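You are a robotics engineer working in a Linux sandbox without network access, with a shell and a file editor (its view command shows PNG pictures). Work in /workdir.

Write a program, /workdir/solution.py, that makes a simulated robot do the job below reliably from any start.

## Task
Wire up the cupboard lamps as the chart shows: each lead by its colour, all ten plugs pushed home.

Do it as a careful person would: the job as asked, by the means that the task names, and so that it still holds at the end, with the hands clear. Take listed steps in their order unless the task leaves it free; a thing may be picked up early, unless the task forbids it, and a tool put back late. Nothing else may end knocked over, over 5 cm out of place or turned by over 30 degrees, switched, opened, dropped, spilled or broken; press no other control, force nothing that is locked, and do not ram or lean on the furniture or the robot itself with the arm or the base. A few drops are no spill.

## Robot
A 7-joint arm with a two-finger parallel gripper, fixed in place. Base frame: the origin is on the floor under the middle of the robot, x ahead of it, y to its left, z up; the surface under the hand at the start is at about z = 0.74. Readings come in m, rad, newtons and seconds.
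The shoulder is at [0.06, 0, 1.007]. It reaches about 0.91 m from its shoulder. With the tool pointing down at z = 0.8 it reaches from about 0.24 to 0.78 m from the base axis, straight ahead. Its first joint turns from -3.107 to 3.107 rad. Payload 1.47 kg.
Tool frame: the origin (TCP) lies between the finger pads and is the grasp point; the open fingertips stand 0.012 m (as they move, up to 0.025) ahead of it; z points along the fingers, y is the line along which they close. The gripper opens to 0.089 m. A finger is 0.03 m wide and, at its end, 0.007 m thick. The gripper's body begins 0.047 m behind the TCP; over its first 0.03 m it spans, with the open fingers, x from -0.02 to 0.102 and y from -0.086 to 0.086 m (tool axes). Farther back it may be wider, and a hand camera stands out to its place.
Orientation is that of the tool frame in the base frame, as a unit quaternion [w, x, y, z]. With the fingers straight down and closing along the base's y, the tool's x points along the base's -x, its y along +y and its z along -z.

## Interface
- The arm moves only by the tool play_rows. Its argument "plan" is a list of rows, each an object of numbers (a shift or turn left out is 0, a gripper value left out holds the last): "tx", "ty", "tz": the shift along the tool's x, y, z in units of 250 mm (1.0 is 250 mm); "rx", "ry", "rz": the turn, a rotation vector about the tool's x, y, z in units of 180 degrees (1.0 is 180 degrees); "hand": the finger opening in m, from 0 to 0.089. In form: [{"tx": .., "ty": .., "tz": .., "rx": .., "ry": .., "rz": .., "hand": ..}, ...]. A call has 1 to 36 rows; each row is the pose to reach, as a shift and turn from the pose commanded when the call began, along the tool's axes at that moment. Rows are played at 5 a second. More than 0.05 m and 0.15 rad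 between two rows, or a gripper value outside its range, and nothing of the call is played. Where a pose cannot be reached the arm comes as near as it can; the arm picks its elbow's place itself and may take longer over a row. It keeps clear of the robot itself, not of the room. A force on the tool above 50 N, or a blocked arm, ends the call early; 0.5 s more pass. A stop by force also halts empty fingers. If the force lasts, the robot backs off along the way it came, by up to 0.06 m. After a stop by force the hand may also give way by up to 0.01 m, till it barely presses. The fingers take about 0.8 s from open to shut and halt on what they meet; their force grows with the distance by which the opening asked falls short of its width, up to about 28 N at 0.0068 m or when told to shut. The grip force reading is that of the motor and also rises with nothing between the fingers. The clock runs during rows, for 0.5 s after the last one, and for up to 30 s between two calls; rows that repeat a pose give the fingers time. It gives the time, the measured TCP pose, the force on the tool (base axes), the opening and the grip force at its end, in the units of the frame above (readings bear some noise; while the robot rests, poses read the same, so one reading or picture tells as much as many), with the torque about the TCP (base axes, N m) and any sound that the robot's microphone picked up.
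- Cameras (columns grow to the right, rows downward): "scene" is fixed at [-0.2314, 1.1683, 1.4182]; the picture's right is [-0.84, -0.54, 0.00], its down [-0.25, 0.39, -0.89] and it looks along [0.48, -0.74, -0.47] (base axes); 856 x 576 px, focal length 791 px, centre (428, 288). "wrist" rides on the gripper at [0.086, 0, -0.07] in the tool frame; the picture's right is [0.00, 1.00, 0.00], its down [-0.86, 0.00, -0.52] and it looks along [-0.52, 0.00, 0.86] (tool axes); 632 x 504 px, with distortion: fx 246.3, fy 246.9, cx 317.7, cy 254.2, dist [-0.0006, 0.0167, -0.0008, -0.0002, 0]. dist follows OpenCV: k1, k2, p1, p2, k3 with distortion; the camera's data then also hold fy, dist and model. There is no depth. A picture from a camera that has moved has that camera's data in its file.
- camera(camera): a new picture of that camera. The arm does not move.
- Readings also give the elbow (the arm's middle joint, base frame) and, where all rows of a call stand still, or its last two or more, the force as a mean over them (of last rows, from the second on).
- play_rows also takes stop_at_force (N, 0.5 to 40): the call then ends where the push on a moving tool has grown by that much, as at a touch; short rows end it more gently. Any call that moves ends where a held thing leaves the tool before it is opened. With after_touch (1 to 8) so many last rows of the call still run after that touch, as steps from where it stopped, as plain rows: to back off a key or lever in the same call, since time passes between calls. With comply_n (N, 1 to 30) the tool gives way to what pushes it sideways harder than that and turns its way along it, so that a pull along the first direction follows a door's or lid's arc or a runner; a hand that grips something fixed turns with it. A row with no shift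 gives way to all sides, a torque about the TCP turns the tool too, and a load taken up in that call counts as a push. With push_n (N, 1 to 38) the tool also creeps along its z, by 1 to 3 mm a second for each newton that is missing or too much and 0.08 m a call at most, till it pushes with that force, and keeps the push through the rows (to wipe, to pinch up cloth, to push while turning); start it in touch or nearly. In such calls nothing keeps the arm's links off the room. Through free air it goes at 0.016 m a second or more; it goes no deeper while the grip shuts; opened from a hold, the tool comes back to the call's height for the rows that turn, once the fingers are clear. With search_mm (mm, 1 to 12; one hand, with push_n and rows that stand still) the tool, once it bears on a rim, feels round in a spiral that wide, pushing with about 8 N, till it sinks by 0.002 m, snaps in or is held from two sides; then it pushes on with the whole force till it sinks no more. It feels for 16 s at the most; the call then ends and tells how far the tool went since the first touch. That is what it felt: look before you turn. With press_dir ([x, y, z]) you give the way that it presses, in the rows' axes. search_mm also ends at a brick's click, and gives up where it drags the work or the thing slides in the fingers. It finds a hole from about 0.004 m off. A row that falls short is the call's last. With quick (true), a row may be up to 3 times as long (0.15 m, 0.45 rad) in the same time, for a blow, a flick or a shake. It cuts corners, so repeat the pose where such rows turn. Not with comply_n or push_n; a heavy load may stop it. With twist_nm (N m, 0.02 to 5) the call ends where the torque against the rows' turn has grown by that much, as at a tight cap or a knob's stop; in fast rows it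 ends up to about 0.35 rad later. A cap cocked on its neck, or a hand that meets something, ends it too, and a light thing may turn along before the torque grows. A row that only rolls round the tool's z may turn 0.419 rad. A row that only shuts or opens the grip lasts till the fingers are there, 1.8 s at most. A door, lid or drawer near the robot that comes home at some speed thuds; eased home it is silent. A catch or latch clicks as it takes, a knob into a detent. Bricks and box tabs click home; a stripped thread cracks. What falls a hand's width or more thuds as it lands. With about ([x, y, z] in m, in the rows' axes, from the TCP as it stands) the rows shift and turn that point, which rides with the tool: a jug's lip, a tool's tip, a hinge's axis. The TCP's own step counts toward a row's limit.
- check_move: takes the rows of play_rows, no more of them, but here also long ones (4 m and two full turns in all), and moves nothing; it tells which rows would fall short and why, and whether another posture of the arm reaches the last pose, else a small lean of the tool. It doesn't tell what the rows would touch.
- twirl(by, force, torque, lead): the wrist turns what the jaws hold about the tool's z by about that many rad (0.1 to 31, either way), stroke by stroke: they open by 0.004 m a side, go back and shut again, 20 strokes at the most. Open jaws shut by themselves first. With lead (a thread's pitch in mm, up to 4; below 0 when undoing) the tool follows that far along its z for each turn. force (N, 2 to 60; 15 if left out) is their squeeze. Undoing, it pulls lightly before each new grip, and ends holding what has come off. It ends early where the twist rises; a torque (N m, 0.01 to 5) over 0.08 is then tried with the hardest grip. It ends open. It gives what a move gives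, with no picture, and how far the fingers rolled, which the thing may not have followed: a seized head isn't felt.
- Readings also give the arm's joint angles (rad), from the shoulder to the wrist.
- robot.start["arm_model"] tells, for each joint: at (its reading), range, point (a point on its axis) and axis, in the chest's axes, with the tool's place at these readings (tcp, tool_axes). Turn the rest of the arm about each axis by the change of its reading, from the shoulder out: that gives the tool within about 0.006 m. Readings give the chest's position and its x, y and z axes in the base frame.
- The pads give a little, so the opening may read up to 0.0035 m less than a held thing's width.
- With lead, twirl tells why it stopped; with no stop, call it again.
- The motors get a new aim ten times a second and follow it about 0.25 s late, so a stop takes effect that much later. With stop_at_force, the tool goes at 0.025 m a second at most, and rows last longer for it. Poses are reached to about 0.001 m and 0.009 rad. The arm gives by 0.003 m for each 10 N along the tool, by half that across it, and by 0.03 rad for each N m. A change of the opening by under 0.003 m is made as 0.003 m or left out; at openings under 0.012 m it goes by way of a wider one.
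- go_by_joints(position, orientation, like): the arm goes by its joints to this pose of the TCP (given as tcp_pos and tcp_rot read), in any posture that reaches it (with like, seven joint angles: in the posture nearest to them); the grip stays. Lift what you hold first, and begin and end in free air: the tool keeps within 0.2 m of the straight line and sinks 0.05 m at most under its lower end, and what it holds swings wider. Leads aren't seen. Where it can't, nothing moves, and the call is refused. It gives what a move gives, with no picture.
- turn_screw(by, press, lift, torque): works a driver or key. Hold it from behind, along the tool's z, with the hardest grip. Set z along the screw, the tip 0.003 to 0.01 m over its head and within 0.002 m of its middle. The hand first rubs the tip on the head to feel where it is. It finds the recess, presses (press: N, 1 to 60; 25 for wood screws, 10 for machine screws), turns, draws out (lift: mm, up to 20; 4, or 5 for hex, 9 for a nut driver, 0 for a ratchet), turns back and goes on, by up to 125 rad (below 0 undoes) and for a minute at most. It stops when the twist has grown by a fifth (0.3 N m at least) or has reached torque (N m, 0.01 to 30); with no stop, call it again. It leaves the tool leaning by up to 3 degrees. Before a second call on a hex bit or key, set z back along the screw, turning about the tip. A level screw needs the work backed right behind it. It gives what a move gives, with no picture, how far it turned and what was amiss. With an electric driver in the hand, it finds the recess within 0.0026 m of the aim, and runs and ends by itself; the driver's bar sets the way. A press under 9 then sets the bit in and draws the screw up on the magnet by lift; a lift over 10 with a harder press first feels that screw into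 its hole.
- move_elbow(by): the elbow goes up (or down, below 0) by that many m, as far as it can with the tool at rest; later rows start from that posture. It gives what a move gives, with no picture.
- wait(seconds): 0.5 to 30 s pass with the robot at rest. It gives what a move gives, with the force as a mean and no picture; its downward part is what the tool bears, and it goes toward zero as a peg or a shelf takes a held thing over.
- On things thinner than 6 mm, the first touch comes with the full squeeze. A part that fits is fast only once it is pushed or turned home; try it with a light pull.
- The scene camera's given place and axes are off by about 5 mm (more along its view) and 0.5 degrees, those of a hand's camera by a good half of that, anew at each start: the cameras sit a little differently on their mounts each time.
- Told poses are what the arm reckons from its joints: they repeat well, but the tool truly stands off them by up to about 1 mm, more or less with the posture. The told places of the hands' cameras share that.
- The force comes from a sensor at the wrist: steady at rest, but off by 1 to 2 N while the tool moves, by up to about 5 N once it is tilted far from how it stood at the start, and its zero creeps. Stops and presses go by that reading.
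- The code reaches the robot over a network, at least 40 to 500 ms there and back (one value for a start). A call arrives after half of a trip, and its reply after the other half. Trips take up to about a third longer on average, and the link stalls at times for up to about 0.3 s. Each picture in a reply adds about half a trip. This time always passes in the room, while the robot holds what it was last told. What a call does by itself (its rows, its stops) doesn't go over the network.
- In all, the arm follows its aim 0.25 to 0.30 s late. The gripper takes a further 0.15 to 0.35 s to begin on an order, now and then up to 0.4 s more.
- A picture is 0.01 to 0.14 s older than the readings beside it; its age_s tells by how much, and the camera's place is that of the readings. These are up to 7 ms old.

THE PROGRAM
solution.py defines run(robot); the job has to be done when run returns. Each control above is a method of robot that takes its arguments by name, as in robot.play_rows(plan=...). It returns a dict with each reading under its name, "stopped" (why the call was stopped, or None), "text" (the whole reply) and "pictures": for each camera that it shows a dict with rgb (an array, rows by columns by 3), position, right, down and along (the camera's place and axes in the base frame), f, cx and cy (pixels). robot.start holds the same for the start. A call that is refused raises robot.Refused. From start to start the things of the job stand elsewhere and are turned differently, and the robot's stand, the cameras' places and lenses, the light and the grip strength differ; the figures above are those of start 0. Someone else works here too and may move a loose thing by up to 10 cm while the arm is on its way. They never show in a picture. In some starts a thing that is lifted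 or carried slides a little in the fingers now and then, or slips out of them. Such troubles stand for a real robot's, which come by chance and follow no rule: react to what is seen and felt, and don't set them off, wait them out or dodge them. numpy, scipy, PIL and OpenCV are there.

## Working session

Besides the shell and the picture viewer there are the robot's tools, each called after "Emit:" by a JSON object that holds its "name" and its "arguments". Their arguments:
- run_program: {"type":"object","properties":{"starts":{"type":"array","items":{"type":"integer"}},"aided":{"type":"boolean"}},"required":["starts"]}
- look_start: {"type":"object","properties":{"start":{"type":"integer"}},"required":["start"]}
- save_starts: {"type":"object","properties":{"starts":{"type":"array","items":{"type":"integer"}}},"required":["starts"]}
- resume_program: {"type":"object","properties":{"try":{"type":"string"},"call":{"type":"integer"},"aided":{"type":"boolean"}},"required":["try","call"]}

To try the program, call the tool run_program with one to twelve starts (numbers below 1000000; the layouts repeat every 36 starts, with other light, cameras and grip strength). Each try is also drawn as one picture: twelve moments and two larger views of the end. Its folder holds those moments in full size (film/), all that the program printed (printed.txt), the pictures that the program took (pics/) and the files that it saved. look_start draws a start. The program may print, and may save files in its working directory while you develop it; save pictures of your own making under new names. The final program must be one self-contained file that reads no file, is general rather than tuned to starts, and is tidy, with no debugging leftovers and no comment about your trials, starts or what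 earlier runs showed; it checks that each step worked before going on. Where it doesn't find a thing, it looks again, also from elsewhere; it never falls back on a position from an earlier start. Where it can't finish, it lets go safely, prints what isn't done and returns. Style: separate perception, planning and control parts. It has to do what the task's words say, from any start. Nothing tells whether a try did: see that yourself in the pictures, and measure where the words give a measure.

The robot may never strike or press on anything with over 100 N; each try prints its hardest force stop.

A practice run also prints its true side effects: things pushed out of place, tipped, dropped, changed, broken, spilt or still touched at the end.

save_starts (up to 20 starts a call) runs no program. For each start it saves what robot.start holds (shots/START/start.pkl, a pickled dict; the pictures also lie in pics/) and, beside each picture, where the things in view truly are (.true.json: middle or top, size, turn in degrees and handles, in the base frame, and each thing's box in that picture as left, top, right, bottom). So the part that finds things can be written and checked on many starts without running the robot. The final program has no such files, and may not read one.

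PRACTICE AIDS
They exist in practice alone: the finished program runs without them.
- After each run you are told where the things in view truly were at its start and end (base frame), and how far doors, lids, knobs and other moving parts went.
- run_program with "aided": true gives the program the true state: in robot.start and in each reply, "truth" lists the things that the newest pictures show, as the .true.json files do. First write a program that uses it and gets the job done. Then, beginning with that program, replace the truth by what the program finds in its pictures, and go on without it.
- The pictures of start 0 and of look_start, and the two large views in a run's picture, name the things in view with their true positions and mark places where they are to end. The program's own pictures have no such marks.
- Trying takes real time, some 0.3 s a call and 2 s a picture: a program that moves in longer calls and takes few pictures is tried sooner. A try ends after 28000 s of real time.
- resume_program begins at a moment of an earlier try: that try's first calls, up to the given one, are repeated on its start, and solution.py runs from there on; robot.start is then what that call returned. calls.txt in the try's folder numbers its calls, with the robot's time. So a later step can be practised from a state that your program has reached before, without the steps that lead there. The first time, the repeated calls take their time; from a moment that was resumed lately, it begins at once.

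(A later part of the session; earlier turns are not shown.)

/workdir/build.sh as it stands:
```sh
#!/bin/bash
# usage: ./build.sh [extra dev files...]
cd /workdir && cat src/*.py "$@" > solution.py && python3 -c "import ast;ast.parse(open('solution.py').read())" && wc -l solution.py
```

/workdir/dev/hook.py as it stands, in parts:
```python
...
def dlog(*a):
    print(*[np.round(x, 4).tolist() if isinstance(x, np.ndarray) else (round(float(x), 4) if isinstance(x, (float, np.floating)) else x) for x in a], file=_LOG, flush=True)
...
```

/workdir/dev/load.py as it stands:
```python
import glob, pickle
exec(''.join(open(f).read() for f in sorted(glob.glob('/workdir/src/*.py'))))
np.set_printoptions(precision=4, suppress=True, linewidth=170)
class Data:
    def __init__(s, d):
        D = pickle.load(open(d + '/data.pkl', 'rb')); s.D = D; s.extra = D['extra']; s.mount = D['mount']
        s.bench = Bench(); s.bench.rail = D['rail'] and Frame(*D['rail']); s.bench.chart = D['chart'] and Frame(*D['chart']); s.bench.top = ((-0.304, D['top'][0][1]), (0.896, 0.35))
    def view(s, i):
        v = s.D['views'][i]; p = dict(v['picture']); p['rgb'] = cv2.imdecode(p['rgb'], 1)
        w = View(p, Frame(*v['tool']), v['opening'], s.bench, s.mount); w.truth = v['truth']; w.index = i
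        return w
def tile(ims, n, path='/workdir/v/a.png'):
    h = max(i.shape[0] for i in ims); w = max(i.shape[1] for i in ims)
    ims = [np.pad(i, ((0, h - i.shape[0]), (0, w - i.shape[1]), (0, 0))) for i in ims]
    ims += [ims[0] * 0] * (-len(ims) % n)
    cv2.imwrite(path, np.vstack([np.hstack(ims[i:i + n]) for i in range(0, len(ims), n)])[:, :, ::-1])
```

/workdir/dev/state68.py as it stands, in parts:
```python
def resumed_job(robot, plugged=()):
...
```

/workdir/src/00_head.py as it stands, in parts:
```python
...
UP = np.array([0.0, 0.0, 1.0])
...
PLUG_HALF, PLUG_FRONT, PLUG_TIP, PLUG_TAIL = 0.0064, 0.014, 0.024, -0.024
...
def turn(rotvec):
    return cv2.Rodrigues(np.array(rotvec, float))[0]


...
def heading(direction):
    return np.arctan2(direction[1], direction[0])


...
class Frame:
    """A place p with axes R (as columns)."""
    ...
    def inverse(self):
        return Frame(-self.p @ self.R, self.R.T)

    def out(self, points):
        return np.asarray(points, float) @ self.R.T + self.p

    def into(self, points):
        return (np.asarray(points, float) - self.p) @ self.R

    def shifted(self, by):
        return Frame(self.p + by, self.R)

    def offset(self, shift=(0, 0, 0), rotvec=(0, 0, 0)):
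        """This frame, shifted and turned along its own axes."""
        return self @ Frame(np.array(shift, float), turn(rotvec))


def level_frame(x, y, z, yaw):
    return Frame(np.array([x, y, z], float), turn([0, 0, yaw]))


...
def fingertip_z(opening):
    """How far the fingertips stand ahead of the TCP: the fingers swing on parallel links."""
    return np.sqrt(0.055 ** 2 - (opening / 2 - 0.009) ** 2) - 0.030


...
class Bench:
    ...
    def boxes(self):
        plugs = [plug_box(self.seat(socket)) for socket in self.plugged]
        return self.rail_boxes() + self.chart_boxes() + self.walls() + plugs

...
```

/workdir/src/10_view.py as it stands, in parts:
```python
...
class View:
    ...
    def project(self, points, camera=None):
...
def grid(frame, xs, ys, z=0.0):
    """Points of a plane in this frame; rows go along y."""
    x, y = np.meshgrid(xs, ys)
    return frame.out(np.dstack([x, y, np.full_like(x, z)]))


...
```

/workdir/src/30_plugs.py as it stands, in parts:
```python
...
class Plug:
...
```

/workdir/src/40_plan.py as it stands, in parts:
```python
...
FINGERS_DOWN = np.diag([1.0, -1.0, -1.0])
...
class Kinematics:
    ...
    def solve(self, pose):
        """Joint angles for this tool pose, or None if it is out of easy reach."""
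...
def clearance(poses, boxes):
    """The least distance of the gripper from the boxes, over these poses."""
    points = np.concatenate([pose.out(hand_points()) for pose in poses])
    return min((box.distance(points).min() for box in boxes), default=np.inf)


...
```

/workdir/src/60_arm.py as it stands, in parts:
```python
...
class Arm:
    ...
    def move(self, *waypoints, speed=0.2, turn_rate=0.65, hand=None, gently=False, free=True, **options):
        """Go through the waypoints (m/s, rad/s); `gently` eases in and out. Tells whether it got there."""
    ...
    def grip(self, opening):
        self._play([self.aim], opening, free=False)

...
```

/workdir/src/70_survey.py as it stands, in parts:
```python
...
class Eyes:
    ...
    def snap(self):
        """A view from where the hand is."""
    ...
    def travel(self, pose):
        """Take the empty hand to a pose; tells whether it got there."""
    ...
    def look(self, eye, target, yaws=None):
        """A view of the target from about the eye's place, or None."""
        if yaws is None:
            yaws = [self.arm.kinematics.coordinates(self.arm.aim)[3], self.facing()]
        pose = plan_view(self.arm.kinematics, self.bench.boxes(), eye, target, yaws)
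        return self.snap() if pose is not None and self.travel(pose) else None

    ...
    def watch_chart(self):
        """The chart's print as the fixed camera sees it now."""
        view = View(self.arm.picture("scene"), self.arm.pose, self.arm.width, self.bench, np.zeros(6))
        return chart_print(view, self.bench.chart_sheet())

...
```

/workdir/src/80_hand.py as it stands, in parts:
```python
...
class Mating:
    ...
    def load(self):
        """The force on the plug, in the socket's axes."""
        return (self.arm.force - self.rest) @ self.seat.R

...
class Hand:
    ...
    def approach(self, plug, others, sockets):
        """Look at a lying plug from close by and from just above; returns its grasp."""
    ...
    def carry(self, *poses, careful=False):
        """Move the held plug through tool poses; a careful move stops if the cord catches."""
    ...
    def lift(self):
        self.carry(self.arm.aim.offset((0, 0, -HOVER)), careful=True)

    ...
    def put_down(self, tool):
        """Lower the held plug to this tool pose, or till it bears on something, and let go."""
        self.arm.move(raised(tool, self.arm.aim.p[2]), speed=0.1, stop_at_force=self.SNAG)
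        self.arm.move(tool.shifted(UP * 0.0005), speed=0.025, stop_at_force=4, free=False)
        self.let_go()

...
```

Emit:
{"name": "resume_program", "arguments": {"try": "040_start68", "call": 54, "aided": true}}

```text
start 68: the program ran to its end; ended at 108 s after 10 calls; force stops 0; side effects: none; picture: runs/042_start68/film.png
truly, at the start (base frame, m): black lead middle [0.407, 0.352, 0.743]; black plug middle [0.407, 0.454, 0.746], turned -89.0 degrees; black plug middle [0.406, 0.251, 0.746], turned -89.0 degrees; grey lead middle [0.365, 0.516, 0.743]; grey plug middle [0.415, 0.605, 0.746], turned -120.0 degrees; grey plug middle [0.315, 0.428, 0.746], turned -122.0 degrees; red lead middle [0.442, -0.012, 0.743]; red plug middle [0.441, 0.1, 0.746], turned -95.0 degrees; red plug middle [0.442, -0.124, 0.746], turned -91.0 degrees; yellow lead middle [0.377, 0.027, 0.743]; yellow plug middle [0.361, 0.214, 0.746], turned -170.0 degrees; yellow plug middle [0.392, -0.159, 0.746], turned -155.0 degrees; blue lead middle [0.67, 0.177, 0.744]; blue plug middle [0.62, 0.443, 0.746], turned 65.0 degrees; blue plug middle [0.716, -0.089, 0.746], turned 124.0 degrees
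truly, at the end (base frame, m): black lead middle [0.407, 0.352, 0.743]; black plug middle [0.407, 0.454, 0.746], turned -89.0 degrees; black plug middle [0.406, 0.251, 0.746], turned -89.0 degrees; grey lead middle [0.365, 0.516, 0.743]; grey plug middle [0.415, 0.605, 0.746], turned -120.0 degrees; grey plug middle [0.315, 0.428, 0.746], turned -122.0 degrees; red lead middle [0.442, -0.012, 0.743]; red plug middle [0.441, 0.1, 0.746], turned -95.0 degrees; red plug middle [0.442, -0.124, 0.746], turned -91.0 degrees; yellow lead middle [0.377, 0.027, 0.743]; yellow plug middle [0.361, 0.214, 0.746], turned -170.0 degrees; yellow plug middle [0.392, -0.159, 0.746], turned -155.0 degrees; blue lead middle [0.675, 0.038, 0.746]; blue plug middle [0.577, 0.179, 0.746], turned -14.0 degrees; blue plug middle [0.725, -0.093, 0.746], turned -80.0 degrees; wiring chart middle [0.748, 0.195, 0.873], turned -90.0 degrees
```

```bash
cd /workdir; cut -c1-170 runs/042_start68/log.txt; python3 - <<'EOF'
exec(open('/workdir/dev/load.py').read())
D=Data('runs/042_start68')
tile([cv2.imdecode(v['picture']['rgb'],1) for v in D.D['views']],1)
EOF
```

```text
  #1 go_b 0  t 81.3 [0.6636, 0.3043, 0.9199] ypr [-99.1, -0.0, -0.2] F [0.1, -0.1, 0.0] w 0.0224 q [0.5, 0.8, -0.0, 1.0, 0.0, 1.3, 2.2] 
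  #2 play 5  t 83.0 [0.663, 0.3039, 0.8237] ypr [-99.1, -0.0, -0.3] F [0.1, -0.1, 0.1] w 0.0224 q [0.5, 0.9, -0.0, 1.2, 0.0, 1.1, 2.2] 
  #3 play 1  t 84.4 [0.6631, 0.3039, 0.8238] ypr [-99.1, -0.0, -0.2] F [0.2, 0.0, 0.0] w 0.0 q [0.5, 0.9, -0.0, 1.2, 0.0, 1.1, 2.2] 
  #4 play 13 {'stop_at_force': 6} t 87.6 [0.6637, 0.3048, 0.7659] ypr [-99.1, 0.3, 0.2] F [-0.8, 0.2, 1.5] w 0.0 q [0.5, 1.0, -0.0, 1.2, 0.0, 1.0, 2.2] 
  #5 play 36 {'stop_at_force': 8} t 95.5 [0.6123, 0.1532, 0.7657] ypr [-99.1, 0.2, -0.0] F [0.2, 1.9, 1.4] w 0.0 q [0.3, 0.6, -0.1, 1.8, 0.1, 0.7, 2.0] 
  #6 play 29 {'stop_at_force': 8} t 101.9 [0.6339, 0.0188, 0.7658] ypr [-99.1, 0.2, -0.0] F [-1.1, 1.5, 2.1] w 0.0 q [0.1, 0.6, -0.1, 1.8, 0.1, 0.7, 1.7] 
  #7 play 8  t 104.1 [0.6346, 0.0187, 0.8647] ypr [-99.1, 0.2, -0.0] F [0.2, -0.2, -0.2] w 0.0 q [0.1, 0.5, -0.1, 1.7, 0.1, 0.9, 1.7] 
  #8 play 16  t 108.0 [0.4796, 0.1143, 0.8494] ypr [-8.8, -42.8, -0.1] F [0.6, 0.0, -0.2] w 0.022 q [0.4, -0.1, -0.1, 2.6, -1.9, 0.3, 2.2] 
  #9 view 0
* [('blue', [161, -81]), ('blue', [406, 108]), ('wiri', [118, 85])]
* [('blue', [161, -81]), ('blue', [406, 108]), ('wiri', [118, 85])]
real 38.2615 cpu 0.2087 rss 113
```

View /workdir/v/a.png

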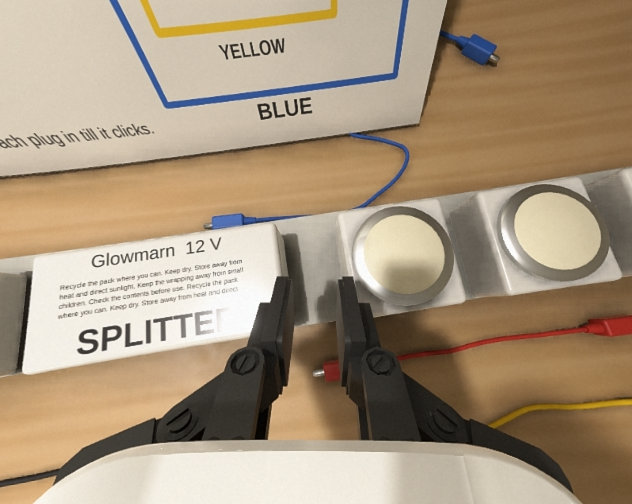

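```bash
cd /workdir; grep -n "^class Plug" -B1 -A8 src/30_plugs.py; cat > dev/y3.py <<'EOF'
def run(robot):
    job = resumed_job(robot); arm, eyes, b, hand = job.arm, job.eyes, job.bench, job.hand
    kin = arm.kinematics
    C = b.chart = level_frame(0.6823, 0.325, 0.74, np.radians(-99.0)); along = 0.134; half = 0.21
    def tr():
        t = arm.robot.truth or []; t = t['things'] if isinstance(t, dict) else t
        return [(x['name'][:4], np.round(C.into(x['centre']) * 1000).astype(int).tolist()[:2]) for x in t if 'chart' in x['name'] or x['name'] == 'blue plug']
    plug = Plug('blue', Frame(np.array([0.62, 0.443, 0.7464]), turn([0, 0, np.radians(-99 + 196)])), 0.9)
    grasp = hand.approach(plug, [], ['splitter A', 'coffee lamp'])
    hand.grip(grasp); hand.lift()
    L = np.linalg.norm((grasp.tool @ hand.held).p - C.out([along, 0, 0.006])); dlog('* L', L)
    def at(x, y, z, yaw): return C.offset((x, y, z), (0, 0, yaw)) @ hand.held.inverse()
    way = [at(along - 0.6 * L, -0.08, 0.55 * L, np.pi), at(along, -0.08, 0.75 * L, np.pi / 2), at(along + 0.6 * L, -0.03, 0.55 * L, 0), at(along + 0.93 * L, 0, 0.05, 0), at(along + L, 0.0, 0.015, 0)]
    dlog('* reach', [kin.solve(p) is not None for p in way], [round(clearance([p], b.boxes()), 3) for p in way])
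    hand.carry(*way)
    hand.put_down(at(along + L, 0, PLUG_HALF, 0))
    view = eyes.look(C.out([0.24, -0.03, 0.2]), C.out([0.22, 0, 0]), [heading(C.R[:, 1])]); dlog('*', tr())
    eyes.watch_chart(); dlog('*', tr())
EOF
./build.sh dev/state68.py dev/y3.py dev/hook.py
```

```text
5-@dataclass
6:class Plug:
7-    colour: str
8-    frame: Frame
9-    match: float  # how well the pictures agree with it, 0 to 1
10-
11-
12-@dataclass
13-class Pinch:
14-    """A cord that runs in under the chart's foot."""
2183 solution.py
```

Emit:
{"name": "resume_program", "arguments": {"try": "040_start68", "call": 54, "aided": true}}

```text
start 68: the program ran to its end; ended at 122 s after 23 calls; force stops 0; side effects: none; picture: runs/043_start68/film.png
truly, at the start (base frame, m): black lead middle [0.407, 0.352, 0.743]; black plug middle [0.407, 0.454, 0.746], turned -89.0 degrees; black plug middle [0.406, 0.251, 0.746], turned -89.0 degrees; grey lead middle [0.365, 0.516, 0.743]; grey plug middle [0.415, 0.605, 0.746], turned -120.0 degrees; grey plug middle [0.315, 0.428, 0.746], turned -122.0 degrees; red lead middle [0.442, -0.012, 0.743]; red plug middle [0.441, 0.1, 0.746], turned -95.0 degrees; red plug middle [0.442, -0.124, 0.746], turned -91.0 degrees; yellow lead middle [0.377, 0.027, 0.743]; yellow plug middle [0.361, 0.214, 0.746], turned -170.0 degrees; yellow plug middle [0.392, -0.159, 0.746], turned -155.0 degrees; blue lead middle [0.67, 0.177, 0.744]; blue plug middle [0.62, 0.443, 0.746], turned 65.0 degrees; blue plug middle [0.716, -0.089, 0.746], turned 124.0 degrees
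truly, at the end (base frame, m): black lead middle [0.407, 0.352, 0.743]; black plug middle [0.407, 0.454, 0.746], turned -89.0 degrees; black plug middle [0.406, 0.251, 0.746], turned -89.0 degrees; grey lead middle [0.365, 0.516, 0.743]; grey plug middle [0.415, 0.605, 0.746], turned -120.0 degrees; grey plug middle [0.315, 0.428, 0.746], turned -122.0 degrees; red lead middle [0.442, -0.012, 0.743]; red plug middle [0.441, 0.1, 0.746], turned -95.0 degrees; red plug middle [0.442, -0.124, 0.746], turned -91.0 degrees; yellow lead middle [0.377, 0.027, 0.743]; yellow plug middle [0.361, 0.214, 0.746], turned -170.0 degrees; yellow plug middle [0.392, -0.159, 0.746], turned -155.0 degrees; blue lead middle [0.658, 0.081, 0.746]; blue plug middle [0.63, -0.041, 0.747], turned 42.0 degrees; blue plug middle [0.689, -0.075, 0.746], turned -141.0 degrees; wiring chart middle [0.776, 0.311, 0.873], turned -101.0 degrees
```

```bash
cd /workdir; grep "^\*" runs/043_start68/log.txt; tail -3 runs/043_start68/calls.txt; python3 - <<'EOF'
exec(open('/workdir/dev/load.py').read())
D=Data('runs/043_start68')
tile([cv2.imdecode(v['picture']['rgb'],1) for v in D.D['views'][-1:]],1)
EOF
```

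```text
* L 0.2527
* reach [True, True, True, True, True] [np.float64(0.082), np.float64(0.11), np.float64(0.078), np.float64(0.044), np.float64(0.023)]
* [('blue', [370, 6]), ('blue', [394, 69]), ('wiri', [-1, 95])]
* [('blue', [370, 6]), ('blue', [394, 69]), ('wiri', [-1, 95])]
75 122.0 s play_rows
76 122.1 s camera
77 122.3 s camera
```

View /workdir/v/a.png

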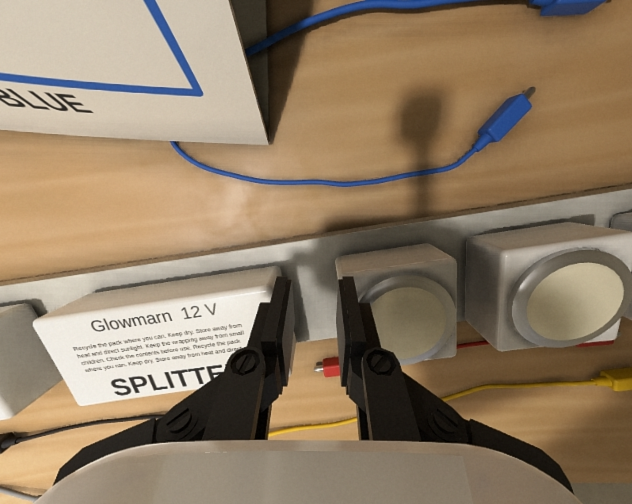

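```bash
cd /workdir; python3 - <<'EOF'
exec(open('/workdir/dev/load.py').read())
D=Data('runs/043_start68'); v=D.view(-1); C=level_frame(0.6823, 0.325, 0.74, np.radians(-99.0))
P=grid(C,np.arange(0.05,0.4,0.0005),np.arange(0.1,-0.1,-0.0005),0.001); U=v.project(P)
for px in ((268,145),(174,143),(268,183),(300,185),(330,184),(360,181)):
    i=np.unravel_index(np.argmin(np.linalg.norm(U-px,axis=-1)),U.shape[:2]); print(px,C.into(P[i]))
EOF
cat > dev/y4.py <<'EOF'
def run(robot):
    job = resumed_job(robot); arm, eyes, b, hand = job.arm, job.eyes, job.bench, job.hand
    kin = arm.kinematics
    C = b.chart = level_frame(0.6823, 0.325, 0.74, np.radians(-99.0))
    K = C.offset((0.209, -0.006, 0), UP * np.radians(-2))  # corner
    def tr():
        t = arm.robot.truth or []; t = t['things'] if isinstance(t, dict) else t
        return [(x['name'][:4], np.round(C.into(x['centre']) * 1000).astype(int).tolist()[:2], x.get('turn')) for x in t if 'chart' in x['name'] or x['name'] == 'blue plug']
    def pin(x, y, z, w, skew=0.2):
        """outer fingertip at x,y,z"""
        roll = np.arcsin(0.005 / (w + 0.007))
        f = K.offset((x, y, z), UP * (np.pi / 2 - skew)).offset(rotvec=(roll, 0, 0))
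        return f @ Frame(np.array([0, w / 2 + 0.007, fingertip_z(w)]), FINGERS_DOWN).inverse()
    w = 0.022; x = 0.048; y = -0.033
    eyes.travel(pin(x, y, 0.06, w)); eyes.snap()
    arm.move(pin(x, y, 0.012, w), speed=0.05)
    rest = arm.force
    arm.move(pin(x, y, 0.0, w), speed=0.008, stop_at_force=6, free=False)
    z = K.into(arm.aim.out([0, w / 2 + 0.007, fingertip_z(w)]))[2]; dlog('* z', z, arm.force - rest)
    def go(x, y, w, hand=None):
        nonlocal z
        z += np.clip(0.0003 * ((arm.force - rest)[2] - 9), -0.0015, 0.0015)
        arm.move(pin(x, y, z, w), speed=0.02, hand=hand, free=False)
        dlog('* go', x, y, z, 'w', arm.width, arm.reply['finger_force'], (arm.force - rest) @ K.R)
    go(x, y, w); go(x, y, w); eyes.snap()
    for y in (-0.022, -0.011, -0.004): go(x, y, w)
    eyes.snap()
    for i, w in enumerate(np.arange(0.026, 0.086, 0.005)):
        x = max(x, (w + 0.014) * np.cos(0.2) + 0.003)
        go(x, -0.004 - 0.2 * (w - 0.022), w, w)
        if i % 3 == 2: eyes.snap(); eyes.watch_chart(); dlog('*', tr())
    arm.move(arm.aim.shifted(UP * 0.06), speed=0.05); eyes.snap()
    view = eyes.look(C.out([0.24, -0.03, 0.2]), C.out([0.22, 0, 0]), [heading(C.R[:, 1])]); dlog('*', tr())
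EOF
./build.sh dev/state68.py dev/y4.py dev/hook.py
```

```text
(268, 145) [ 0.204 -0.009  0.001]
(174, 143) [ 0.134 -0.008  0.001]
(268, 183) [ 0.2025 -0.0365  0.001 ]
(300, 185) [ 0.2275 -0.0375  0.001 ]
(330, 184) [ 0.251 -0.037  0.001]
(360, 181) [ 0.274  -0.0345  0.001 ]
2198 solution.py
```

```bash
cd /workdir; sed -i 's/(0.209, -0.006, 0)/(0.205, -0.009, 0)/; s/y = -0.033/y = -0.027/; s/(-0.022, -0.011, -0.004)/(-0.018, -0.01, -0.003)/' dev/y4.py; ./build.sh dev/state68.py dev/y4.py dev/hook.py
```

```text
2198 solution.py
```

Emit:
{"name": "resume_program", "arguments": {"try": "043_start68", "call": 77, "aided": true}}

```text
start 68: the program ran to its end; ended at 159 s after 35 calls; force stops 0; side effects: none; picture: runs/044_start68/film.png
truly, at the start (base frame, m): black lead middle [0.407, 0.352, 0.743]; black plug middle [0.407, 0.454, 0.746], turned -89.0 degrees; black plug middle [0.406, 0.251, 0.746], turned -89.0 degrees; grey lead middle [0.365, 0.516, 0.743]; grey plug middle [0.415, 0.605, 0.746], turned -120.0 degrees; grey plug middle [0.315, 0.428, 0.746], turned -122.0 degrees; red lead middle [0.442, -0.012, 0.743]; red plug middle [0.441, 0.1, 0.746], turned -95.0 degrees; red plug middle [0.442, -0.124, 0.746], turned -91.0 degrees; yellow lead middle [0.377, 0.027, 0.743]; yellow plug middle [0.361, 0.214, 0.746], turned -170.0 degrees; yellow plug middle [0.392, -0.159, 0.746], turned -155.0 degrees; blue lead middle [0.67, 0.177, 0.744]; blue plug middle [0.62, 0.443, 0.746], turned 65.0 degrees; blue plug middle [0.716, -0.089, 0.746], turned 124.0 degrees
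truly, at the end (base frame, m): black lead middle [0.407, 0.352, 0.743]; black plug middle [0.407, 0.454, 0.746], turned -89.0 degrees; black plug middle [0.406, 0.251, 0.746], turned -89.0 degrees; grey lead middle [0.365, 0.516, 0.743]; grey plug middle [0.415, 0.605, 0.746], turned -120.0 degrees; grey plug middle [0.315, 0.428, 0.746], turned -122.0 degrees; red lead middle [0.442, -0.012, 0.743]; red plug middle [0.441, 0.1, 0.746], turned -95.0 degrees; red plug middle [0.442, -0.124, 0.746], turned -91.0 degrees; yellow lead middle [0.377, 0.027, 0.743]; yellow plug middle [0.361, 0.214, 0.746], turned -170.0 degrees; yellow plug middle [0.392, -0.159, 0.746], turned -155.0 degrees; blue lead middle [0.663, 0.081, 0.745]; blue plug middle [0.639, -0.048, 0.746], turned 30.0 degrees; blue plug middle [0.689, -0.075, 0.746], turned -116.0 degrees; wiring chart middle [0.778, 0.315, 0.873], turned -101.0 degrees
```

```bash
cd /workdir; grep "^\*" runs/044_start68/log.txt | cut -c1-120; python3 - <<'EOF'
exec(open('/workdir/dev/load.py').read())
D=Data('runs/044_start68'); n=len(D.D['views']); print(n)
ims=[cv2.imdecode(v['picture']['rgb'],1)[90:400,110:530] for v in D.D['views']]
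tile(ims[:9],3)
EOF
```

```text
* z 0.0029 [-0.4, 0.0, 1.7]
* go 0.048 -0.027 0.0014 w 0.022 0.0 [0.3271, -1.1589, 3.7]
* go 0.048 -0.027 -0.0001 w 0.022 0.6 [0.6924, -2.5141, 5.9]
* go 0.048 -0.018 -0.001 w 0.022 0.5 [0.4115, -3.6893, 7.1]
* go 0.048 -0.01 -0.0016 w 0.0224 0.7 [0.6651, -3.9456, 7.0]
* go 0.048 -0.003 -0.0022 w 0.0224 0.2 [1.0577, -3.8693, 6.8]
* go 0.048 -0.0048 -0.0029 w 0.026 0.4 [1.3115, -0.4582, 6.2]
* go 0.048 -0.0058 -0.0037 w 0.0316 0.5 [1.3798, 1.2869, 5.8]
* go 0.052 -0.0068 -0.0047 w 0.0364 1.2 [1.3361, 0.4635, 5.8]
* [('blue', [374, 13], None), ('wiri', [-4, 95], None)]
* go 0.0569 -0.0078 -0.0056 w 0.0412 0.1 [-0.777, 1.377, 4.8]
* go 0.0618 -0.0088 -0.0069 w 0.0456 0.1 [-0.7225, 0.5727, 6.8]
* go 0.0667 -0.0098 -0.0075 w 0.052 0.9 [-1.4288, 0.5373, 6.9]
* [('blue', [375, 13], None), ('wiri', [-4, 95], None)]
* go 0.0716 -0.0108 -0.0082 w 0.0564 0.8 [-1.6251, 0.4991, 7.9]
* go 0.0765 -0.0118 -0.0085 w 0.0624 1.7 [-1.6851, 0.2837, 7.4]
* go 0.0814 -0.0128 -0.009 w 0.0672 2.2 [-1.9387, 0.54, 8.1]
* [('blue', [375, 15], None), ('wiri', [-5, 96], None)]
* go 0.0863 -0.0138 -0.0093 w 0.072 2.5 [-2.0177, 0.4228, 8.7]
* go 0.0912 -0.0148 -0.0093 w 0.0772 2.8 [-1.8787, 0.7554, 8.8]
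* go 0.0961 -0.0158 -0.0094 w 0.0824 3.7 [-2.015, 0.9327, 8.8]
* [('blue', [375, 15], None), ('wiri', [-5, 96], None)]
* [('blue', [375, 16], None), ('blue', [394, 69], None), ('wiri', [-5, 96], None)]
9
```

View /workdir/v/a.png

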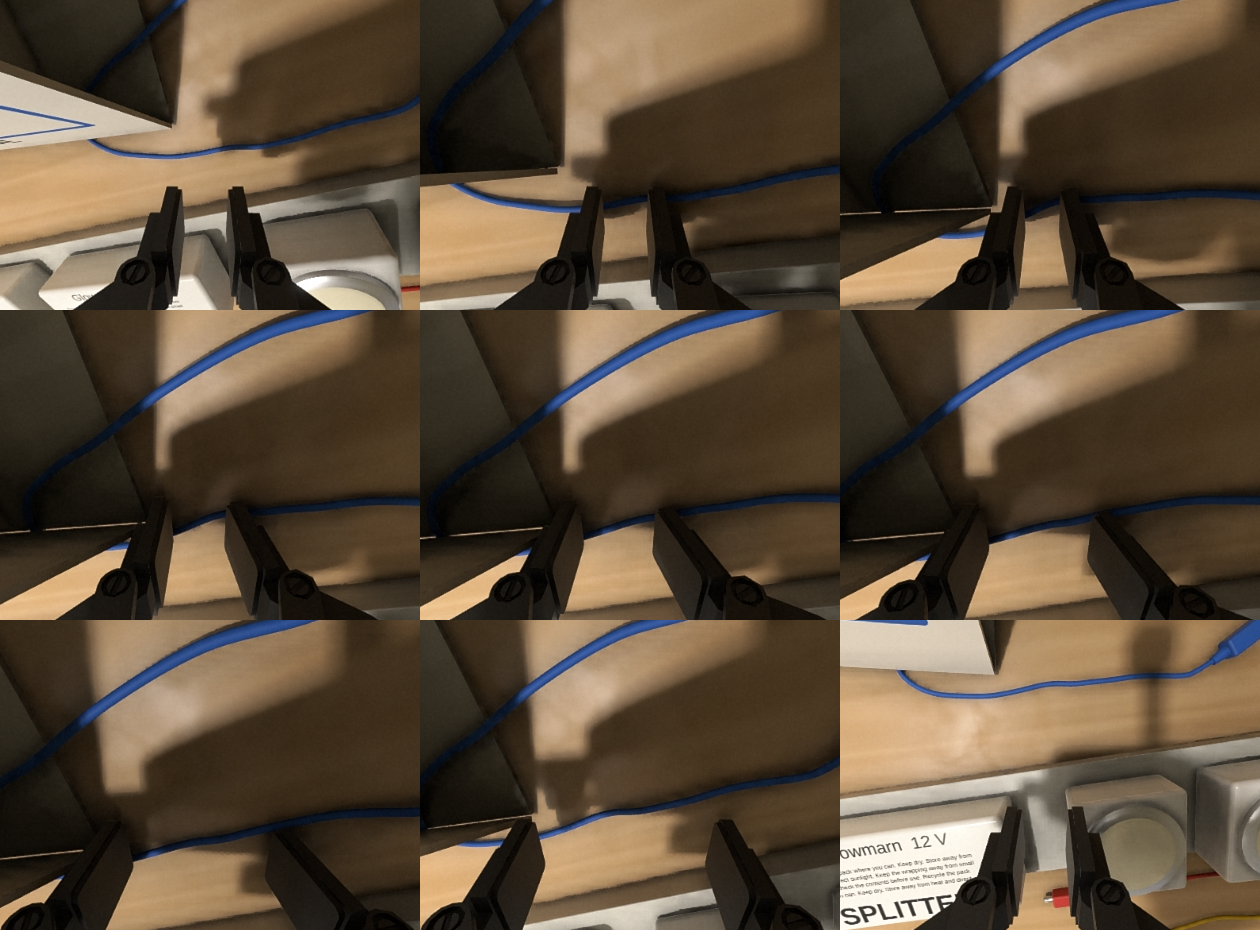

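```bash
cd /workdir; python3 - <<'EOF'
s=open('dev/y4.py').read()
s=s.replace("np.arcsin(0.005 / (w + 0.007))","np.arcsin(0.009 / (w + 0.007))")
s=s.replace("x = max(x, (w + 0.014) * np.cos(0.2) + 0.003)\n        go(x, -0.004 - 0.2 * (w - 0.022), w, w)","go(x, y, w, w)")
s=s.replace("(-0.018, -0.01, -0.003)","(-0.018, -0.011)").replace("x = 0.048","x = 0.042").replace("[2] - 9)","[2] - 11)").replace("skew=0.2","skew=0.15")
open('dev/y4.py','w').write(s)
EOF
./build.sh dev/state68.py dev/y4.py dev/hook.py
```

```text
2197 solution.py
```

Emit:
{"name": "resume_program", "arguments": {"try": "043_start68", "call": 77, "aided": true}}

```text
start 68: the program ran to its end; ended at 158 s after 34 calls; force stops 0; side effects: none; picture: runs/045_start68/film.png
truly, at the start (base frame, m): black lead middle [0.407, 0.352, 0.743]; black plug middle [0.407, 0.454, 0.746], turned -89.0 degrees; black plug middle [0.406, 0.251, 0.746], turned -89.0 degrees; grey lead middle [0.365, 0.516, 0.743]; grey plug middle [0.415, 0.605, 0.746], turned -120.0 degrees; grey plug middle [0.315, 0.428, 0.746], turned -122.0 degrees; red lead middle [0.442, -0.012, 0.743]; red plug middle [0.441, 0.1, 0.746], turned -95.0 degrees; red plug middle [0.442, -0.124, 0.746], turned -91.0 degrees; yellow lead middle [0.377, 0.027, 0.743]; yellow plug middle [0.361, 0.214, 0.746], turned -170.0 degrees; yellow plug middle [0.392, -0.159, 0.746], turned -155.0 degrees; blue lead middle [0.67, 0.177, 0.744]; blue plug middle [0.62, 0.443, 0.746], turned 65.0 degrees; blue plug middle [0.716, -0.089, 0.746], turned 124.0 degrees
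truly, at the end (base frame, m): black lead middle [0.407, 0.352, 0.743]; black plug middle [0.407, 0.454, 0.746], turned -89.0 degrees; black plug middle [0.406, 0.251, 0.746], turned -89.0 degrees; grey lead middle [0.365, 0.516, 0.743]; grey plug middle [0.415, 0.605, 0.746], turned -120.0 degrees; grey plug middle [0.315, 0.428, 0.746], turned -122.0 degrees; red lead middle [0.442, -0.012, 0.743]; red plug middle [0.441, 0.1, 0.746], turned -95.0 degrees; red plug middle [0.442, -0.124, 0.746], turned -91.0 degrees; yellow lead middle [0.377, 0.027, 0.743]; yellow plug middle [0.361, 0.214, 0.746], turned -170.0 degrees; yellow plug middle [0.392, -0.159, 0.746], turned -155.0 degrees; blue lead middle [0.683, 0.116, 0.745]; blue plug middle [0.639, -0.019, 0.746], turned 32.0 degrees; blue plug middle [0.697, -0.028, 0.746], turned -132.0 degrees; wiring chart middle [0.798, 0.347, 0.873], turned -102.0 degrees
```

```bash
cd /workdir; grep "^\*" runs/045_start68/log.txt | cut -c1-120; python3 - <<'EOF'
exec(open('/workdir/dev/load.py').read())
D=Data('runs/045_start68'); n=len(D.D['views']); print(n)
ims=[cv2.imdecode(v['picture']['rgb'],1)[90:400,60:480] for v in D.D['views']]
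tile([ims[i] for i in (2,3,4,5,6,8)],3)
EOF
```

```text
* z 0.0 [-2.5, -0.1, 3.7]
* go 0.042 -0.027 -0.0015 w 0.022 0.0 [1.235, -3.7329, 6.5]
* go 0.042 -0.027 -0.0029 w 0.022 0.0 [1.4695, -3.8911, 6.8]
* go 0.042 -0.018 -0.0041 w 0.0224 0.4 [1.7285, -3.1276, 5.7]
* go 0.042 -0.011 -0.0056 w 0.0228 0.3 [1.3386, -2.6941, 4.6]
* go 0.042 -0.011 -0.0071 w 0.0268 0.6 [0.837, -1.1616, 3.7]
* go 0.042 -0.011 -0.0086 w 0.0324 1.0 [2.7702, -2.7214, 6.1]
* go 0.042 -0.011 -0.0101 w 0.0364 0.7 [2.6203, -1.4262, 6.4]
* [('blue', [368, 12], None), ('wiri', [-4, 95], None)]
* go 0.042 -0.011 -0.0115 w 0.0428 1.4 [3.929, -2.3943, 8.2]
* go 0.042 -0.011 -0.0123 w 0.0476 1.7 [3.5773, -2.157, 7.7]
* go 0.042 -0.011 -0.0133 w 0.0524 3.1 [3.8146, -1.8053, 9.1]
* [('blue', [364, 13], None), ('wiri', [-11, 99], None)]
* go 0.042 -0.011 -0.0139 w 0.058 3.6 [2.8437, -3.624, 10.0]
* go 0.042 -0.011 -0.0142 w 0.0632 2.7 [3.8118, -2.3152, 8.3]
* go 0.042 -0.011 -0.015 w 0.0692 5.0 [3.1056, -2.3506, 8.4]
* [('blue', [358, 14], None), ('wiri', [-25, 104], None)]
* go 0.042 -0.011 -0.0157 w 0.0732 4.7 [3.0074, -2.3697, 9.1]
* go 0.042 -0.011 -0.0163 w 0.0784 3.8 [2.3803, -2.2879, 8.0]
* go 0.042 -0.011 -0.0172 w 0.0848 3.2 [2.3366, -3.1113, 7.3]
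* [('blue', [348, 11], None), ('wiri', [-37, 109], None)]
* [('blue', [347, 11], None), ('blue', [346, 70], None), ('wiri', [-40, 111], None)]
9
```

View /workdir/v/a.png

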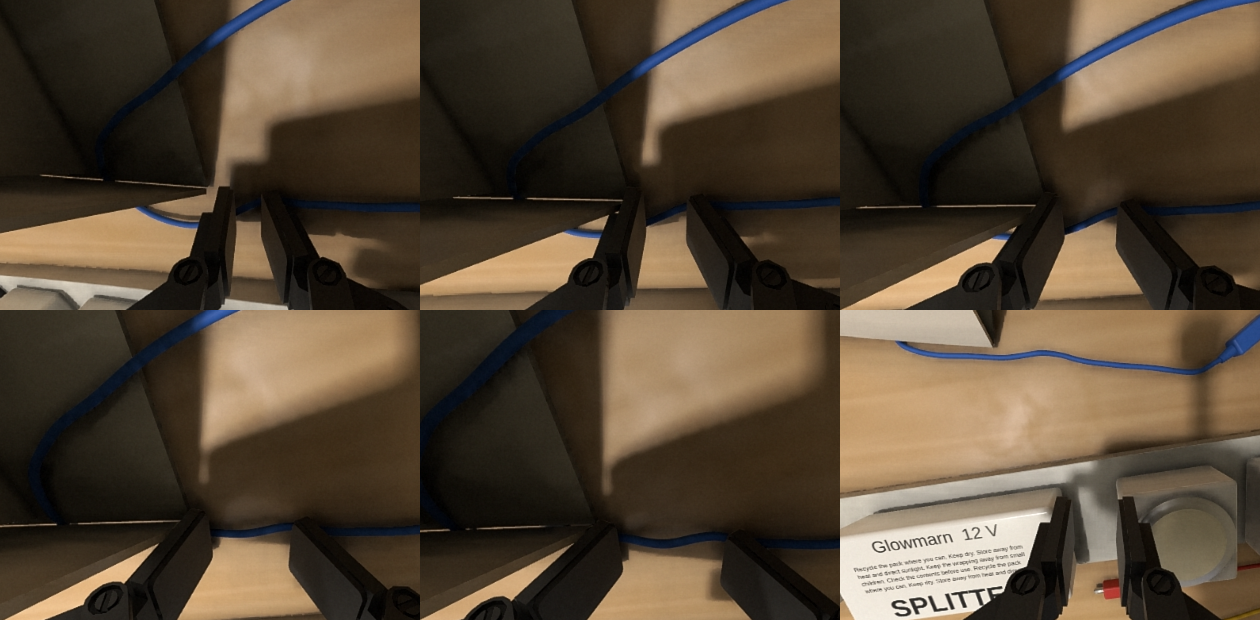

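```bash
cd /workdir; for r in 025_start24 026_start24 027_start24 030_start24 031_start24 032_start60 033_start96; do echo "== $r"; grep -E "^(\+|\*|!)" runs/$r/log.txt | cut -c1-110 | awk 'NR<=2||/^[*!]/||NR%6==0' | head -14; tail -2 runs/$r/printed.txt | cut -c1-160; done; ls -d runs/*start{24,60,96,240,276,312,348} 2>/dev/null
```

```text
== 025_start24
* start tcp [250.0, -94.0, 49.0] F [-0.3, 0.0, -0.7] [('blue', [-255, 41], ''), ('blue', [263, -97], ''), ('wi
* pull tcp [260.0, -94.0, 59.0] F [-0.9, 0.1, -0.8] [('blue', [-247, 36], ''), ('blue', [273, -96], ''), ('wir
* pull tcp [270.0, -94.0, 59.0] F [-0.7, 0.2, -0.8] [('blue', [-236, 32], ''), ('blue', [283, -97], ''), ('wir
* pull tcp [286.0, -93.0, 59.0] F [-0.7, 0.1, -0.7] [('blue', [-218, 29], ''), ('blue', [298, -97], ''), ('wir
* pull tcp [301.0, -94.0, 59.0] F [-0.2, -0.1, -0.8] [('blue', [-208, 14], ''), ('blue', [313, -97], ''), ('wi
* back tcp [250.0, -94.0, 90.0] F [-0.1, 0.0, -0.8] [('blue', [-213, 17], ''), ('blue', [264, -97], ''), ('wir
* up tcp [251.0, -94.0, 230.0] F [-0.1, 0.1, -1.0] [('blue', [-209, 10], ''), ('blue', [264, -97], ''), ('wiri
* up tcp [251.0, -95.0, 280.0] F [-0.2, 0.0, -0.9] [('blue', [-192, -10], ''), ('blue', [264, -97], ''), ('wir
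* up tcp [252.0, -94.0, 329.0] F [-0.1, -0.1, -0.9] [('blue', [-97, -46], ''), ('blue', [265, -97], ''), ('wir
== 026_start24
* L 0.45
* start tcp [251.0, -93.0, 59.0] F [-0.4, 0.0, -0.8] [('blue', [-255, 41], ''), ('blue', [264, -96], ''), ('wi
* l -0.040 tcp [86.0, -89.0, 312.0] F [0.0, 0.1, -0.7] [('blue', [-255, 41], ''), ('blue', [99, -92], ''), ('w
* l -0.010 tcp [106.0, -95.0, 333.0] F [-0.2, 0.1, -0.8] [('blue', [-255, 41], ''), ('blue', [119, -98], ''), 
* l 0.005 tcp [116.0, -98.0, 343.0] F [-0.5, 0.1, -1.5] [('blue', [-255, 41], ''), ('blue', [129, -101], ''), 
* l 0.020 tcp [126.0, -102.0, 354.0] F [-0.6, 0.3, -1.4] [('blue', [-232, 27], ''), ('blue', [140, -105], ''),
* l 0.035 tcp [135.0, -105.0, 366.0] F [-0.4, 0.0, -1.3] [('blue', [-211, 9], ''), ('blue', [148, -108], ''), 
* l 0.050 tcp [146.0, -108.0, 375.0] F [-0.6, -0.0, -1.1] [('blue', [-192, -11], ''), ('blue', [159, -111], ''
* l 0.065 tcp [156.0, -112.0, 387.0] F [-0.7, 0.1, -1.4] [('blue', [-174, -34], ''), ('blue', [169, -115], '')
== 027_start24
* pinch -0.1969
* tcp [-277.0, -18.0, 95.0] F [0.81, 0.02, -0.4] w 0.0022 [('blue', [-249, 63], ''), ('blue', [64, -62], ''), 
* tcp [-70.0, -36.0, 43.0] F [-0.11, -0.09, 0.2] w 0.0019 [('blue', [-239, 20], ''), ('blue', [242, -103], '')
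* tcp [-277.0, -18.0, 95.0] F [0.2, -0.02, 0.2] w 0.0019 [('blue', [-285, 77], ''), ('blue', [62, -63], ''), (
* tcp [-70.0, -36.0, 43.0] F [-0.23, -0.28, 0.2] w 0.0015 [('blue', [-242, 17], ''), ('blue', [241, -103], '')
<run_path>.Setback: the pinched cord was lost or could not be moved

== 030_start24
* pinch blue -0.1988 chart [0.6676, 0.2038, 0.74] -84.5611
+ tcp [-261.0, -14.0, 104.0] w 0.0022 shift -0.0148 [('blue', [-241, 71]), ('blue', [73, -58]), ('wiri', [-13,
+ tcp [-64.0, -33.0, 45.0] w 0.0022 shift 0.005 [('blue', [-234, 11]), ('wiri', [3, 95])]
+ tcp [-283.0, -13.0, 104.0] w 0.0019 shift 0.0155 [('blue', [-286, 78]), ('blue', [50, -53]), ('wiri', [14, 9
+ tcp [-348.0, -14.0, 104.0] w 0.0019 shift 0.0048 [('blue', [-331, 69]), ('blue', [-13, -43]), ('wiri', [14, 
+ tcp [-271.0, -14.0, 104.0] w 0.0015 shift 0.0147 [('blue', [-276, 75]), ('blue', [-19, -44]), ('wiri', [14, 
+ tcp [-338.0, -14.0, 103.0] w 0.0007 shift 0.0151 [('blue', [-312, 60]), ('blue', [-37, -40]), ('wiri', [14, 
+ tcp [-261.0, -14.0, 103.0] w 0.0007 shift 0.014 [('blue', [-277, 59]), ('blue', [-68, -41]), ('wiri', [14, 9
+ tcp [-326.0, -14.0, 104.0] w 0.0007 shift 0.015 [('blue', [-295, 52]), ('blue', [-88, -39]), ('wiri', [14, 9
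+ tcp [-85.0, -34.0, 45.0] w 0.0007 shift 0.0193 [('blue', [-237, 37]), ('blue', [-123, -49]), ('wiri', [14, 9
+ tcp [-316.0, -14.0, 104.0] w 0.0007 shift 0.0164 [('blue', [-282, 70]), ('blue', [-121, -49]), ('wiri', [14,
+ tcp [-381.0, -13.0, 103.0] w 0.0007 shift 0.0066 [('blue', [-344, 41]), ('blue', [-128, -46]), ('wiri', [14,
! step  SETBACK the chart is hidden or is being dragged away
* pinch blue None chart [0.6688, 0.1852, 0.74] -81.0611
Setback with blue: the lead could not be moved on.
Not done: no plug is home in power unit OUT, dimmer IN, dimmer OUT, splitter IN, splitter B, splitter C, sink lamp, rack lamp.
== 031_start24
== 032_start60
* pinch blue -0.1967 chart [0.6668, 0.2033, 0.74] -84.5314
+ tcp [-247.0, -15.0, 87.0] w 0.0026 shift -0.0105 [('blue', [-252, 64]), ('wiri', [-9, 98])]
+ tcp [-92.0, -33.0, 45.0] w 0.0026 shift 0.0049 [('blue', [-234, 32]), ('wiri', [6, 93])]
+ tcp [-258.0, -13.0, 88.0] w 0.0019 shift 0.0103 [('blue', [-287, 76]), ('wiri', [12, 93])]
+ tcp [-323.0, -13.0, 88.0] w 0.0019 shift 0.0142 [('blue', [-318, 71]), ('wiri', [12, 93])]
* rock True
* pinch blue None chart [0.6659, 0.1836, 0.74] -80.5314
Not done: no plug is home in power unit OUT, dimmer IN, dimmer OUT, splitter IN, splitter B, splitter C, sink lamp, rack lamp.
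== 033_start96
* pinch blue -0.197 chart [0.6661, 0.2044, 0.74] -84.4664
+ tcp [-247.0, -14.0, 88.0] w 0.0029 shift -0.0095 [('blue', [-248, 65]), ('wiri', [-8, 98])]
+ tcp [-93.0, -33.0, 45.0] w 0.0025 shift 0.0145 [('blue', [-230, 32]), ('wiri', [7, 93])]
+ tcp [-82.0, -32.0, 46.0] w 0.0014 shift 0.0158 [('blue', [-221, 22]), ('wiri', [10, 97])]
+ tcp [-302.0, -14.0, 88.0] w 0.0007 shift -0.0041 [('blue', [-294, 42]), ('wiri', [10, 97])]
+ tcp [-367.0, -13.0, 87.0] w 0.0004 shift 0.0087 [('blue', [-358, 38]), ('wiri', [10, 97])]
* rock True
* pinch blue None chart [0.6679, 0.1894, 0.74] -80.4664
Not done: no plug is home in power unit OUT, dimmer IN, dimmer OUT, splitter IN, splitter B, splitter C, sink lamp, rack lamp.
runs/017_start24
runs/025_start24
runs/026_start24
runs/027_start24
runs/030_start24
runs/031_start24
runs/032_start60
runs/033_start96
runs/038_start240
runs/040_start60
```

```bash
cd /workdir; sed -n '/def pick_cord\|def rock/,/def insert/p' dev/bak/src_0130/80_hand.py; sed -n '/^PRINT_STEP/,$p' src/20_bench.py; sed -n 1,22p src/30_plugs.py
```

```text
    def rock(self, rocking):
        """Tug a pinched cord both ways a few times, or till the chart stays behind; tells whether it came along at all."""
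        self.eyes.travel(self.arm.kinematics.tool)
        at_rest = self.eyes.watch_chart()
        self.grip_cord(rocking.grasp)
        shift = drift = self.bench.chart_at_first.into(self.bench.chart.p)[0]
        slack_steps = Counter()
        for tug in rocking.tugs * self.MOST_STROKES:
            goal = max(self.SWAY, tug.way * shift + self.SWAY / 2)
            for step in range(slack_steps[tug.way], len(tug.poses)):
                self.draw_cord(tug.poses[step])
                seen = chart_shift(at_rest, self.eyes.watch_chart())
                if seen is None or abs(drift + seen) > 3 * self.SWAY:
                    raise Setback("the chart is hidden or is being dragged away")
                shift = drift + seen
                if tug.way * shift > goal:
                    slack_steps[tug.way] = max(step - 2, 0)
                    break
            else:
                break
        self.draw_cord(tug.rest)
        self.let_go()
        return bool(slack_steps)

    def insert(self, seat):
PRINT_STEP = 0.002


def chart_print(view, sheet):
    """The lines and letters on and round the chart's face, laid flat."""
    points = grid(sheet, np.arange(-0.31, 0.31, PRINT_STEP), np.arange(-0.05, 0.355, PRINT_STEP))
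    level = np.log(np.maximum(view.sample(view.rgb.min(axis=2), points), 20))
    return blur(np.minimum(cv2.morphologyEx(level, cv2.MORPH_BLACKHAT, np.ones((7, 7), np.uint8)), 0.7), 2)


def chart_shift(before, now):
    """How far the chart has slid along its foot between two prints; None if too little of it shows."""
    rows, columns = int(0.055 / PRINT_STEP), int(0.105 / PRINT_STEP)
    scores = cv2.matchTemplate(now, before[rows:-rows, columns:-columns], cv2.TM_CCOEFF_NORMED)
    return (peak(scores)[1] - columns) * PRINT_STEP if scores.max() > 0.2 else None


# ======================================================================================
# Perception: plugs and cords
# ======================================================================================

@dataclass
class Plug:
    colour: str
    frame: Frame
    match: float  # how well the pictures agree with it, 0 to 1


@dataclass
class Pinch:
    """A cord that runs in under the chart's foot."""
    along: float  # where it crosses the foot
    cord: list  # frames on its stretch in front of the chart, from the foot outwards


def round_part(*rings):
    """Corners of a round part along the plug's axis, from (x, radius) pairs."""
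    angles = np.linspace(0, 2 * np.pi, 10, endpoint=False)
    return np.array([(x, radius * np.cos(a), radius * np.sin(a)) for x, radius in rings for a in angles])
```

```bash
cd /workdir; for r in 025_start24 026_start24; do echo "== $r"; grep -E "^\*" runs/$r/log.txt | sed "s/, '')/)/g; s/'//g; s/\.0,/,/g" | cut -c1-150; done; echo; tail -12 runs/017_start24/log.txt | cut -c1-200; echo; grep -E "^(!|\*)|pinch|rock" runs/038_start240/log.txt | cut -c1-160; cat runs/038_start240/printed.txt; cat runs/031_start24/printed.txt
```

```text
== 025_start24
* start tcp [250, -94, 49.0] F [-0.3, 0, -0.7] [(blue, [-255, 41]), (blue, [263, -97]), (wiri, [1, 96], -85.0)]
* pull tcp [260, -94, 59.0] F [-0.9, 0.1, -0.8] [(blue, [-247, 36]), (blue, [273, -96]), (wiri, [8, 94], -83.0)]
* pull tcp [270, -94, 59.0] F [-0.7, 0.2, -0.8] [(blue, [-236, 32]), (blue, [283, -97]), (wiri, [15, 94], -82.0)]
* pull tcp [286, -93, 59.0] F [-0.7, 0.1, -0.7] [(blue, [-218, 29]), (blue, [298, -97]), (wiri, [25, 94], -81.0)]
* pull tcp [301, -94, 59.0] F [-0.2, -0.1, -0.8] [(blue, [-208, 14]), (blue, [313, -97]), (wiri, [31, 94], -80.0)]
* back tcp [250, -94, 90.0] F [-0.1, 0, -0.8] [(blue, [-213, 17]), (blue, [264, -97]), (wiri, [31, 94], -80.0)]
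* up tcp [251, -94, 230.0] F [-0.1, 0.1, -1.0] [(blue, [-209, 10]), (blue, [264, -97]), (wiri, [31, 94], -80.0)]
* up tcp [251, -95, 280.0] F [-0.2, 0, -0.9] [(blue, [-192, -10]), (blue, [264, -97]), (wiri, [31, 94], -80.0)]
* up tcp [252, -94, 329.0] F [-0.1, -0.1, -0.9] [(blue, [-97, -46]), (blue, [265, -97]), (wiri, [31, 94], -80.0)]
== 026_start24
* L 0.45
* start tcp [251, -93, 59.0] F [-0.4, 0, -0.8] [(blue, [-255, 41]), (blue, [264, -96]), (wiri, [1, 96], -85.0)]
* l -0.040 tcp [86, -89, 312.0] F [0, 0.1, -0.7] [(blue, [-255, 41]), (blue, [99, -92]), (wiri, [1, 96], -85.0)]
* l -0.010 tcp [106, -95, 333.0] F [-0.2, 0.1, -0.8] [(blue, [-255, 41]), (blue, [119, -98]), (wiri, [1, 96], -85.0)]
* l 0.005 tcp [116, -98, 343.0] F [-0.5, 0.1, -1.5] [(blue, [-255, 41]), (blue, [129, -101]), (wiri, [1, 96], -85.0)]
* l 0.020 tcp [126, -102, 354.0] F [-0.6, 0.3, -1.4] [(blue, [-232, 27]), (blue, [140, -105]), (wiri, [13, 86], -81.0)]
* l 0.035 tcp [135, -105, 366.0] F [-0.4, 0, -1.3] [(blue, [-211, 9]), (blue, [148, -108]), (wiri, [24, 77], -78.0)]
* l 0.050 tcp [146, -108, 375.0] F [-0.6, -0, -1.1] [(blue, [-192, -11]), (blue, [159, -111]), (wiri, [37, 69], -75.0)]
* l 0.065 tcp [156, -112, 387.0] F [-0.7, 0.1, -1.4] [(blue, [-174, -34]), (blue, [169, -115]), (wiri, [49, 60], -71.0)]

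  #45 play 3  t 63.1 [0.6075, 0.0177, 0.8463] ypr [-96.6, 0.2, -0.1] F [-0.1, -0.1, -0.1] w 0.0215 q [0.1, 0.4, -0.0, 1.9, 0.0, 0.9, 1.7] 
  #46 view 17
> _recognise  -> blue F([0.5965, -0.0681, 0.7462] ypr[-97.0, -0.0, -0.0]) m0.98
  #47 play 5  t 65.1 [0.6005, -0.0375, 0.8216] ypr [-97.1, -18.3, -0.0] F [0.0, 0.1, -0.5] w 0.0215 q [0.2, 0.5, -0.2, 1.9, -0.3, 0.9, 1.9] 
  #48 view 18
> _recognise  -> blue F([0.5965, -0.0681, 0.7459] ypr[-97.0, 0.0, -0.0]) m0.98
> approach blue F([0.597, -0.0674, 0.7463] ypr[-97.0, -0.0, -0.0]) m0.94 -> G(F([0.5982, -0.0544, 0.7689] ypr[-97.0, -18.0, -180.0]) c1.0)
  #49 play 3  t 66.6 [0.599, -0.0465, 0.7925] ypr [-97.1, -18.1, -0.0] F [-0.1, 0.2, -0.7] w 0.0215 q [0.2, 0.5, -0.2, 1.9, -0.3, 0.8, 1.9] 
  #50 play 10 {'stop_at_force': 5} t 69.2 [0.5981, -0.0546, 0.7683] ypr [-97.1, -18.3, -0.0] F [0.0, 0.0, -0.6] w 0.0215 q [0.2, 0.6, -0.2, 1.9, -0.3, 0.7, 1.9] 
  #51 play 1  t 70.6 [0.5981, -0.0544, 0.7694] ypr [-97.2, -18.6, 0.4] F [0.1, 0.1, -0.2] w 0.0133 q [0.2, 0.6, -0.2, 1.9, -0.3, 0.7, 2.0] 
held [0.0059, 0.0, 0.0255] [3.1015, -0.0, 0.5005]
real 53.1904 cpu 4.9448 rss 315

! step  SETBACK the pinched cord is out of reach
! step  SETBACK the pinched cord is out of reach
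! step  SETBACK the pinched cord is out of reach
! step  SETBACK the pinched cord is out of reach
! step  SETBACK the pinched cord is out of reach
Setback with blue: the pinched cord is out of reach.
Setback with blue: the pinched cord is out of reach.
Setback with blue: the pinched cord is out of reach.
Setback with blue: the pinched cord is out of reach.
Setback with blue: the pinched cord is out of reach.
All ten plugs are home.
```

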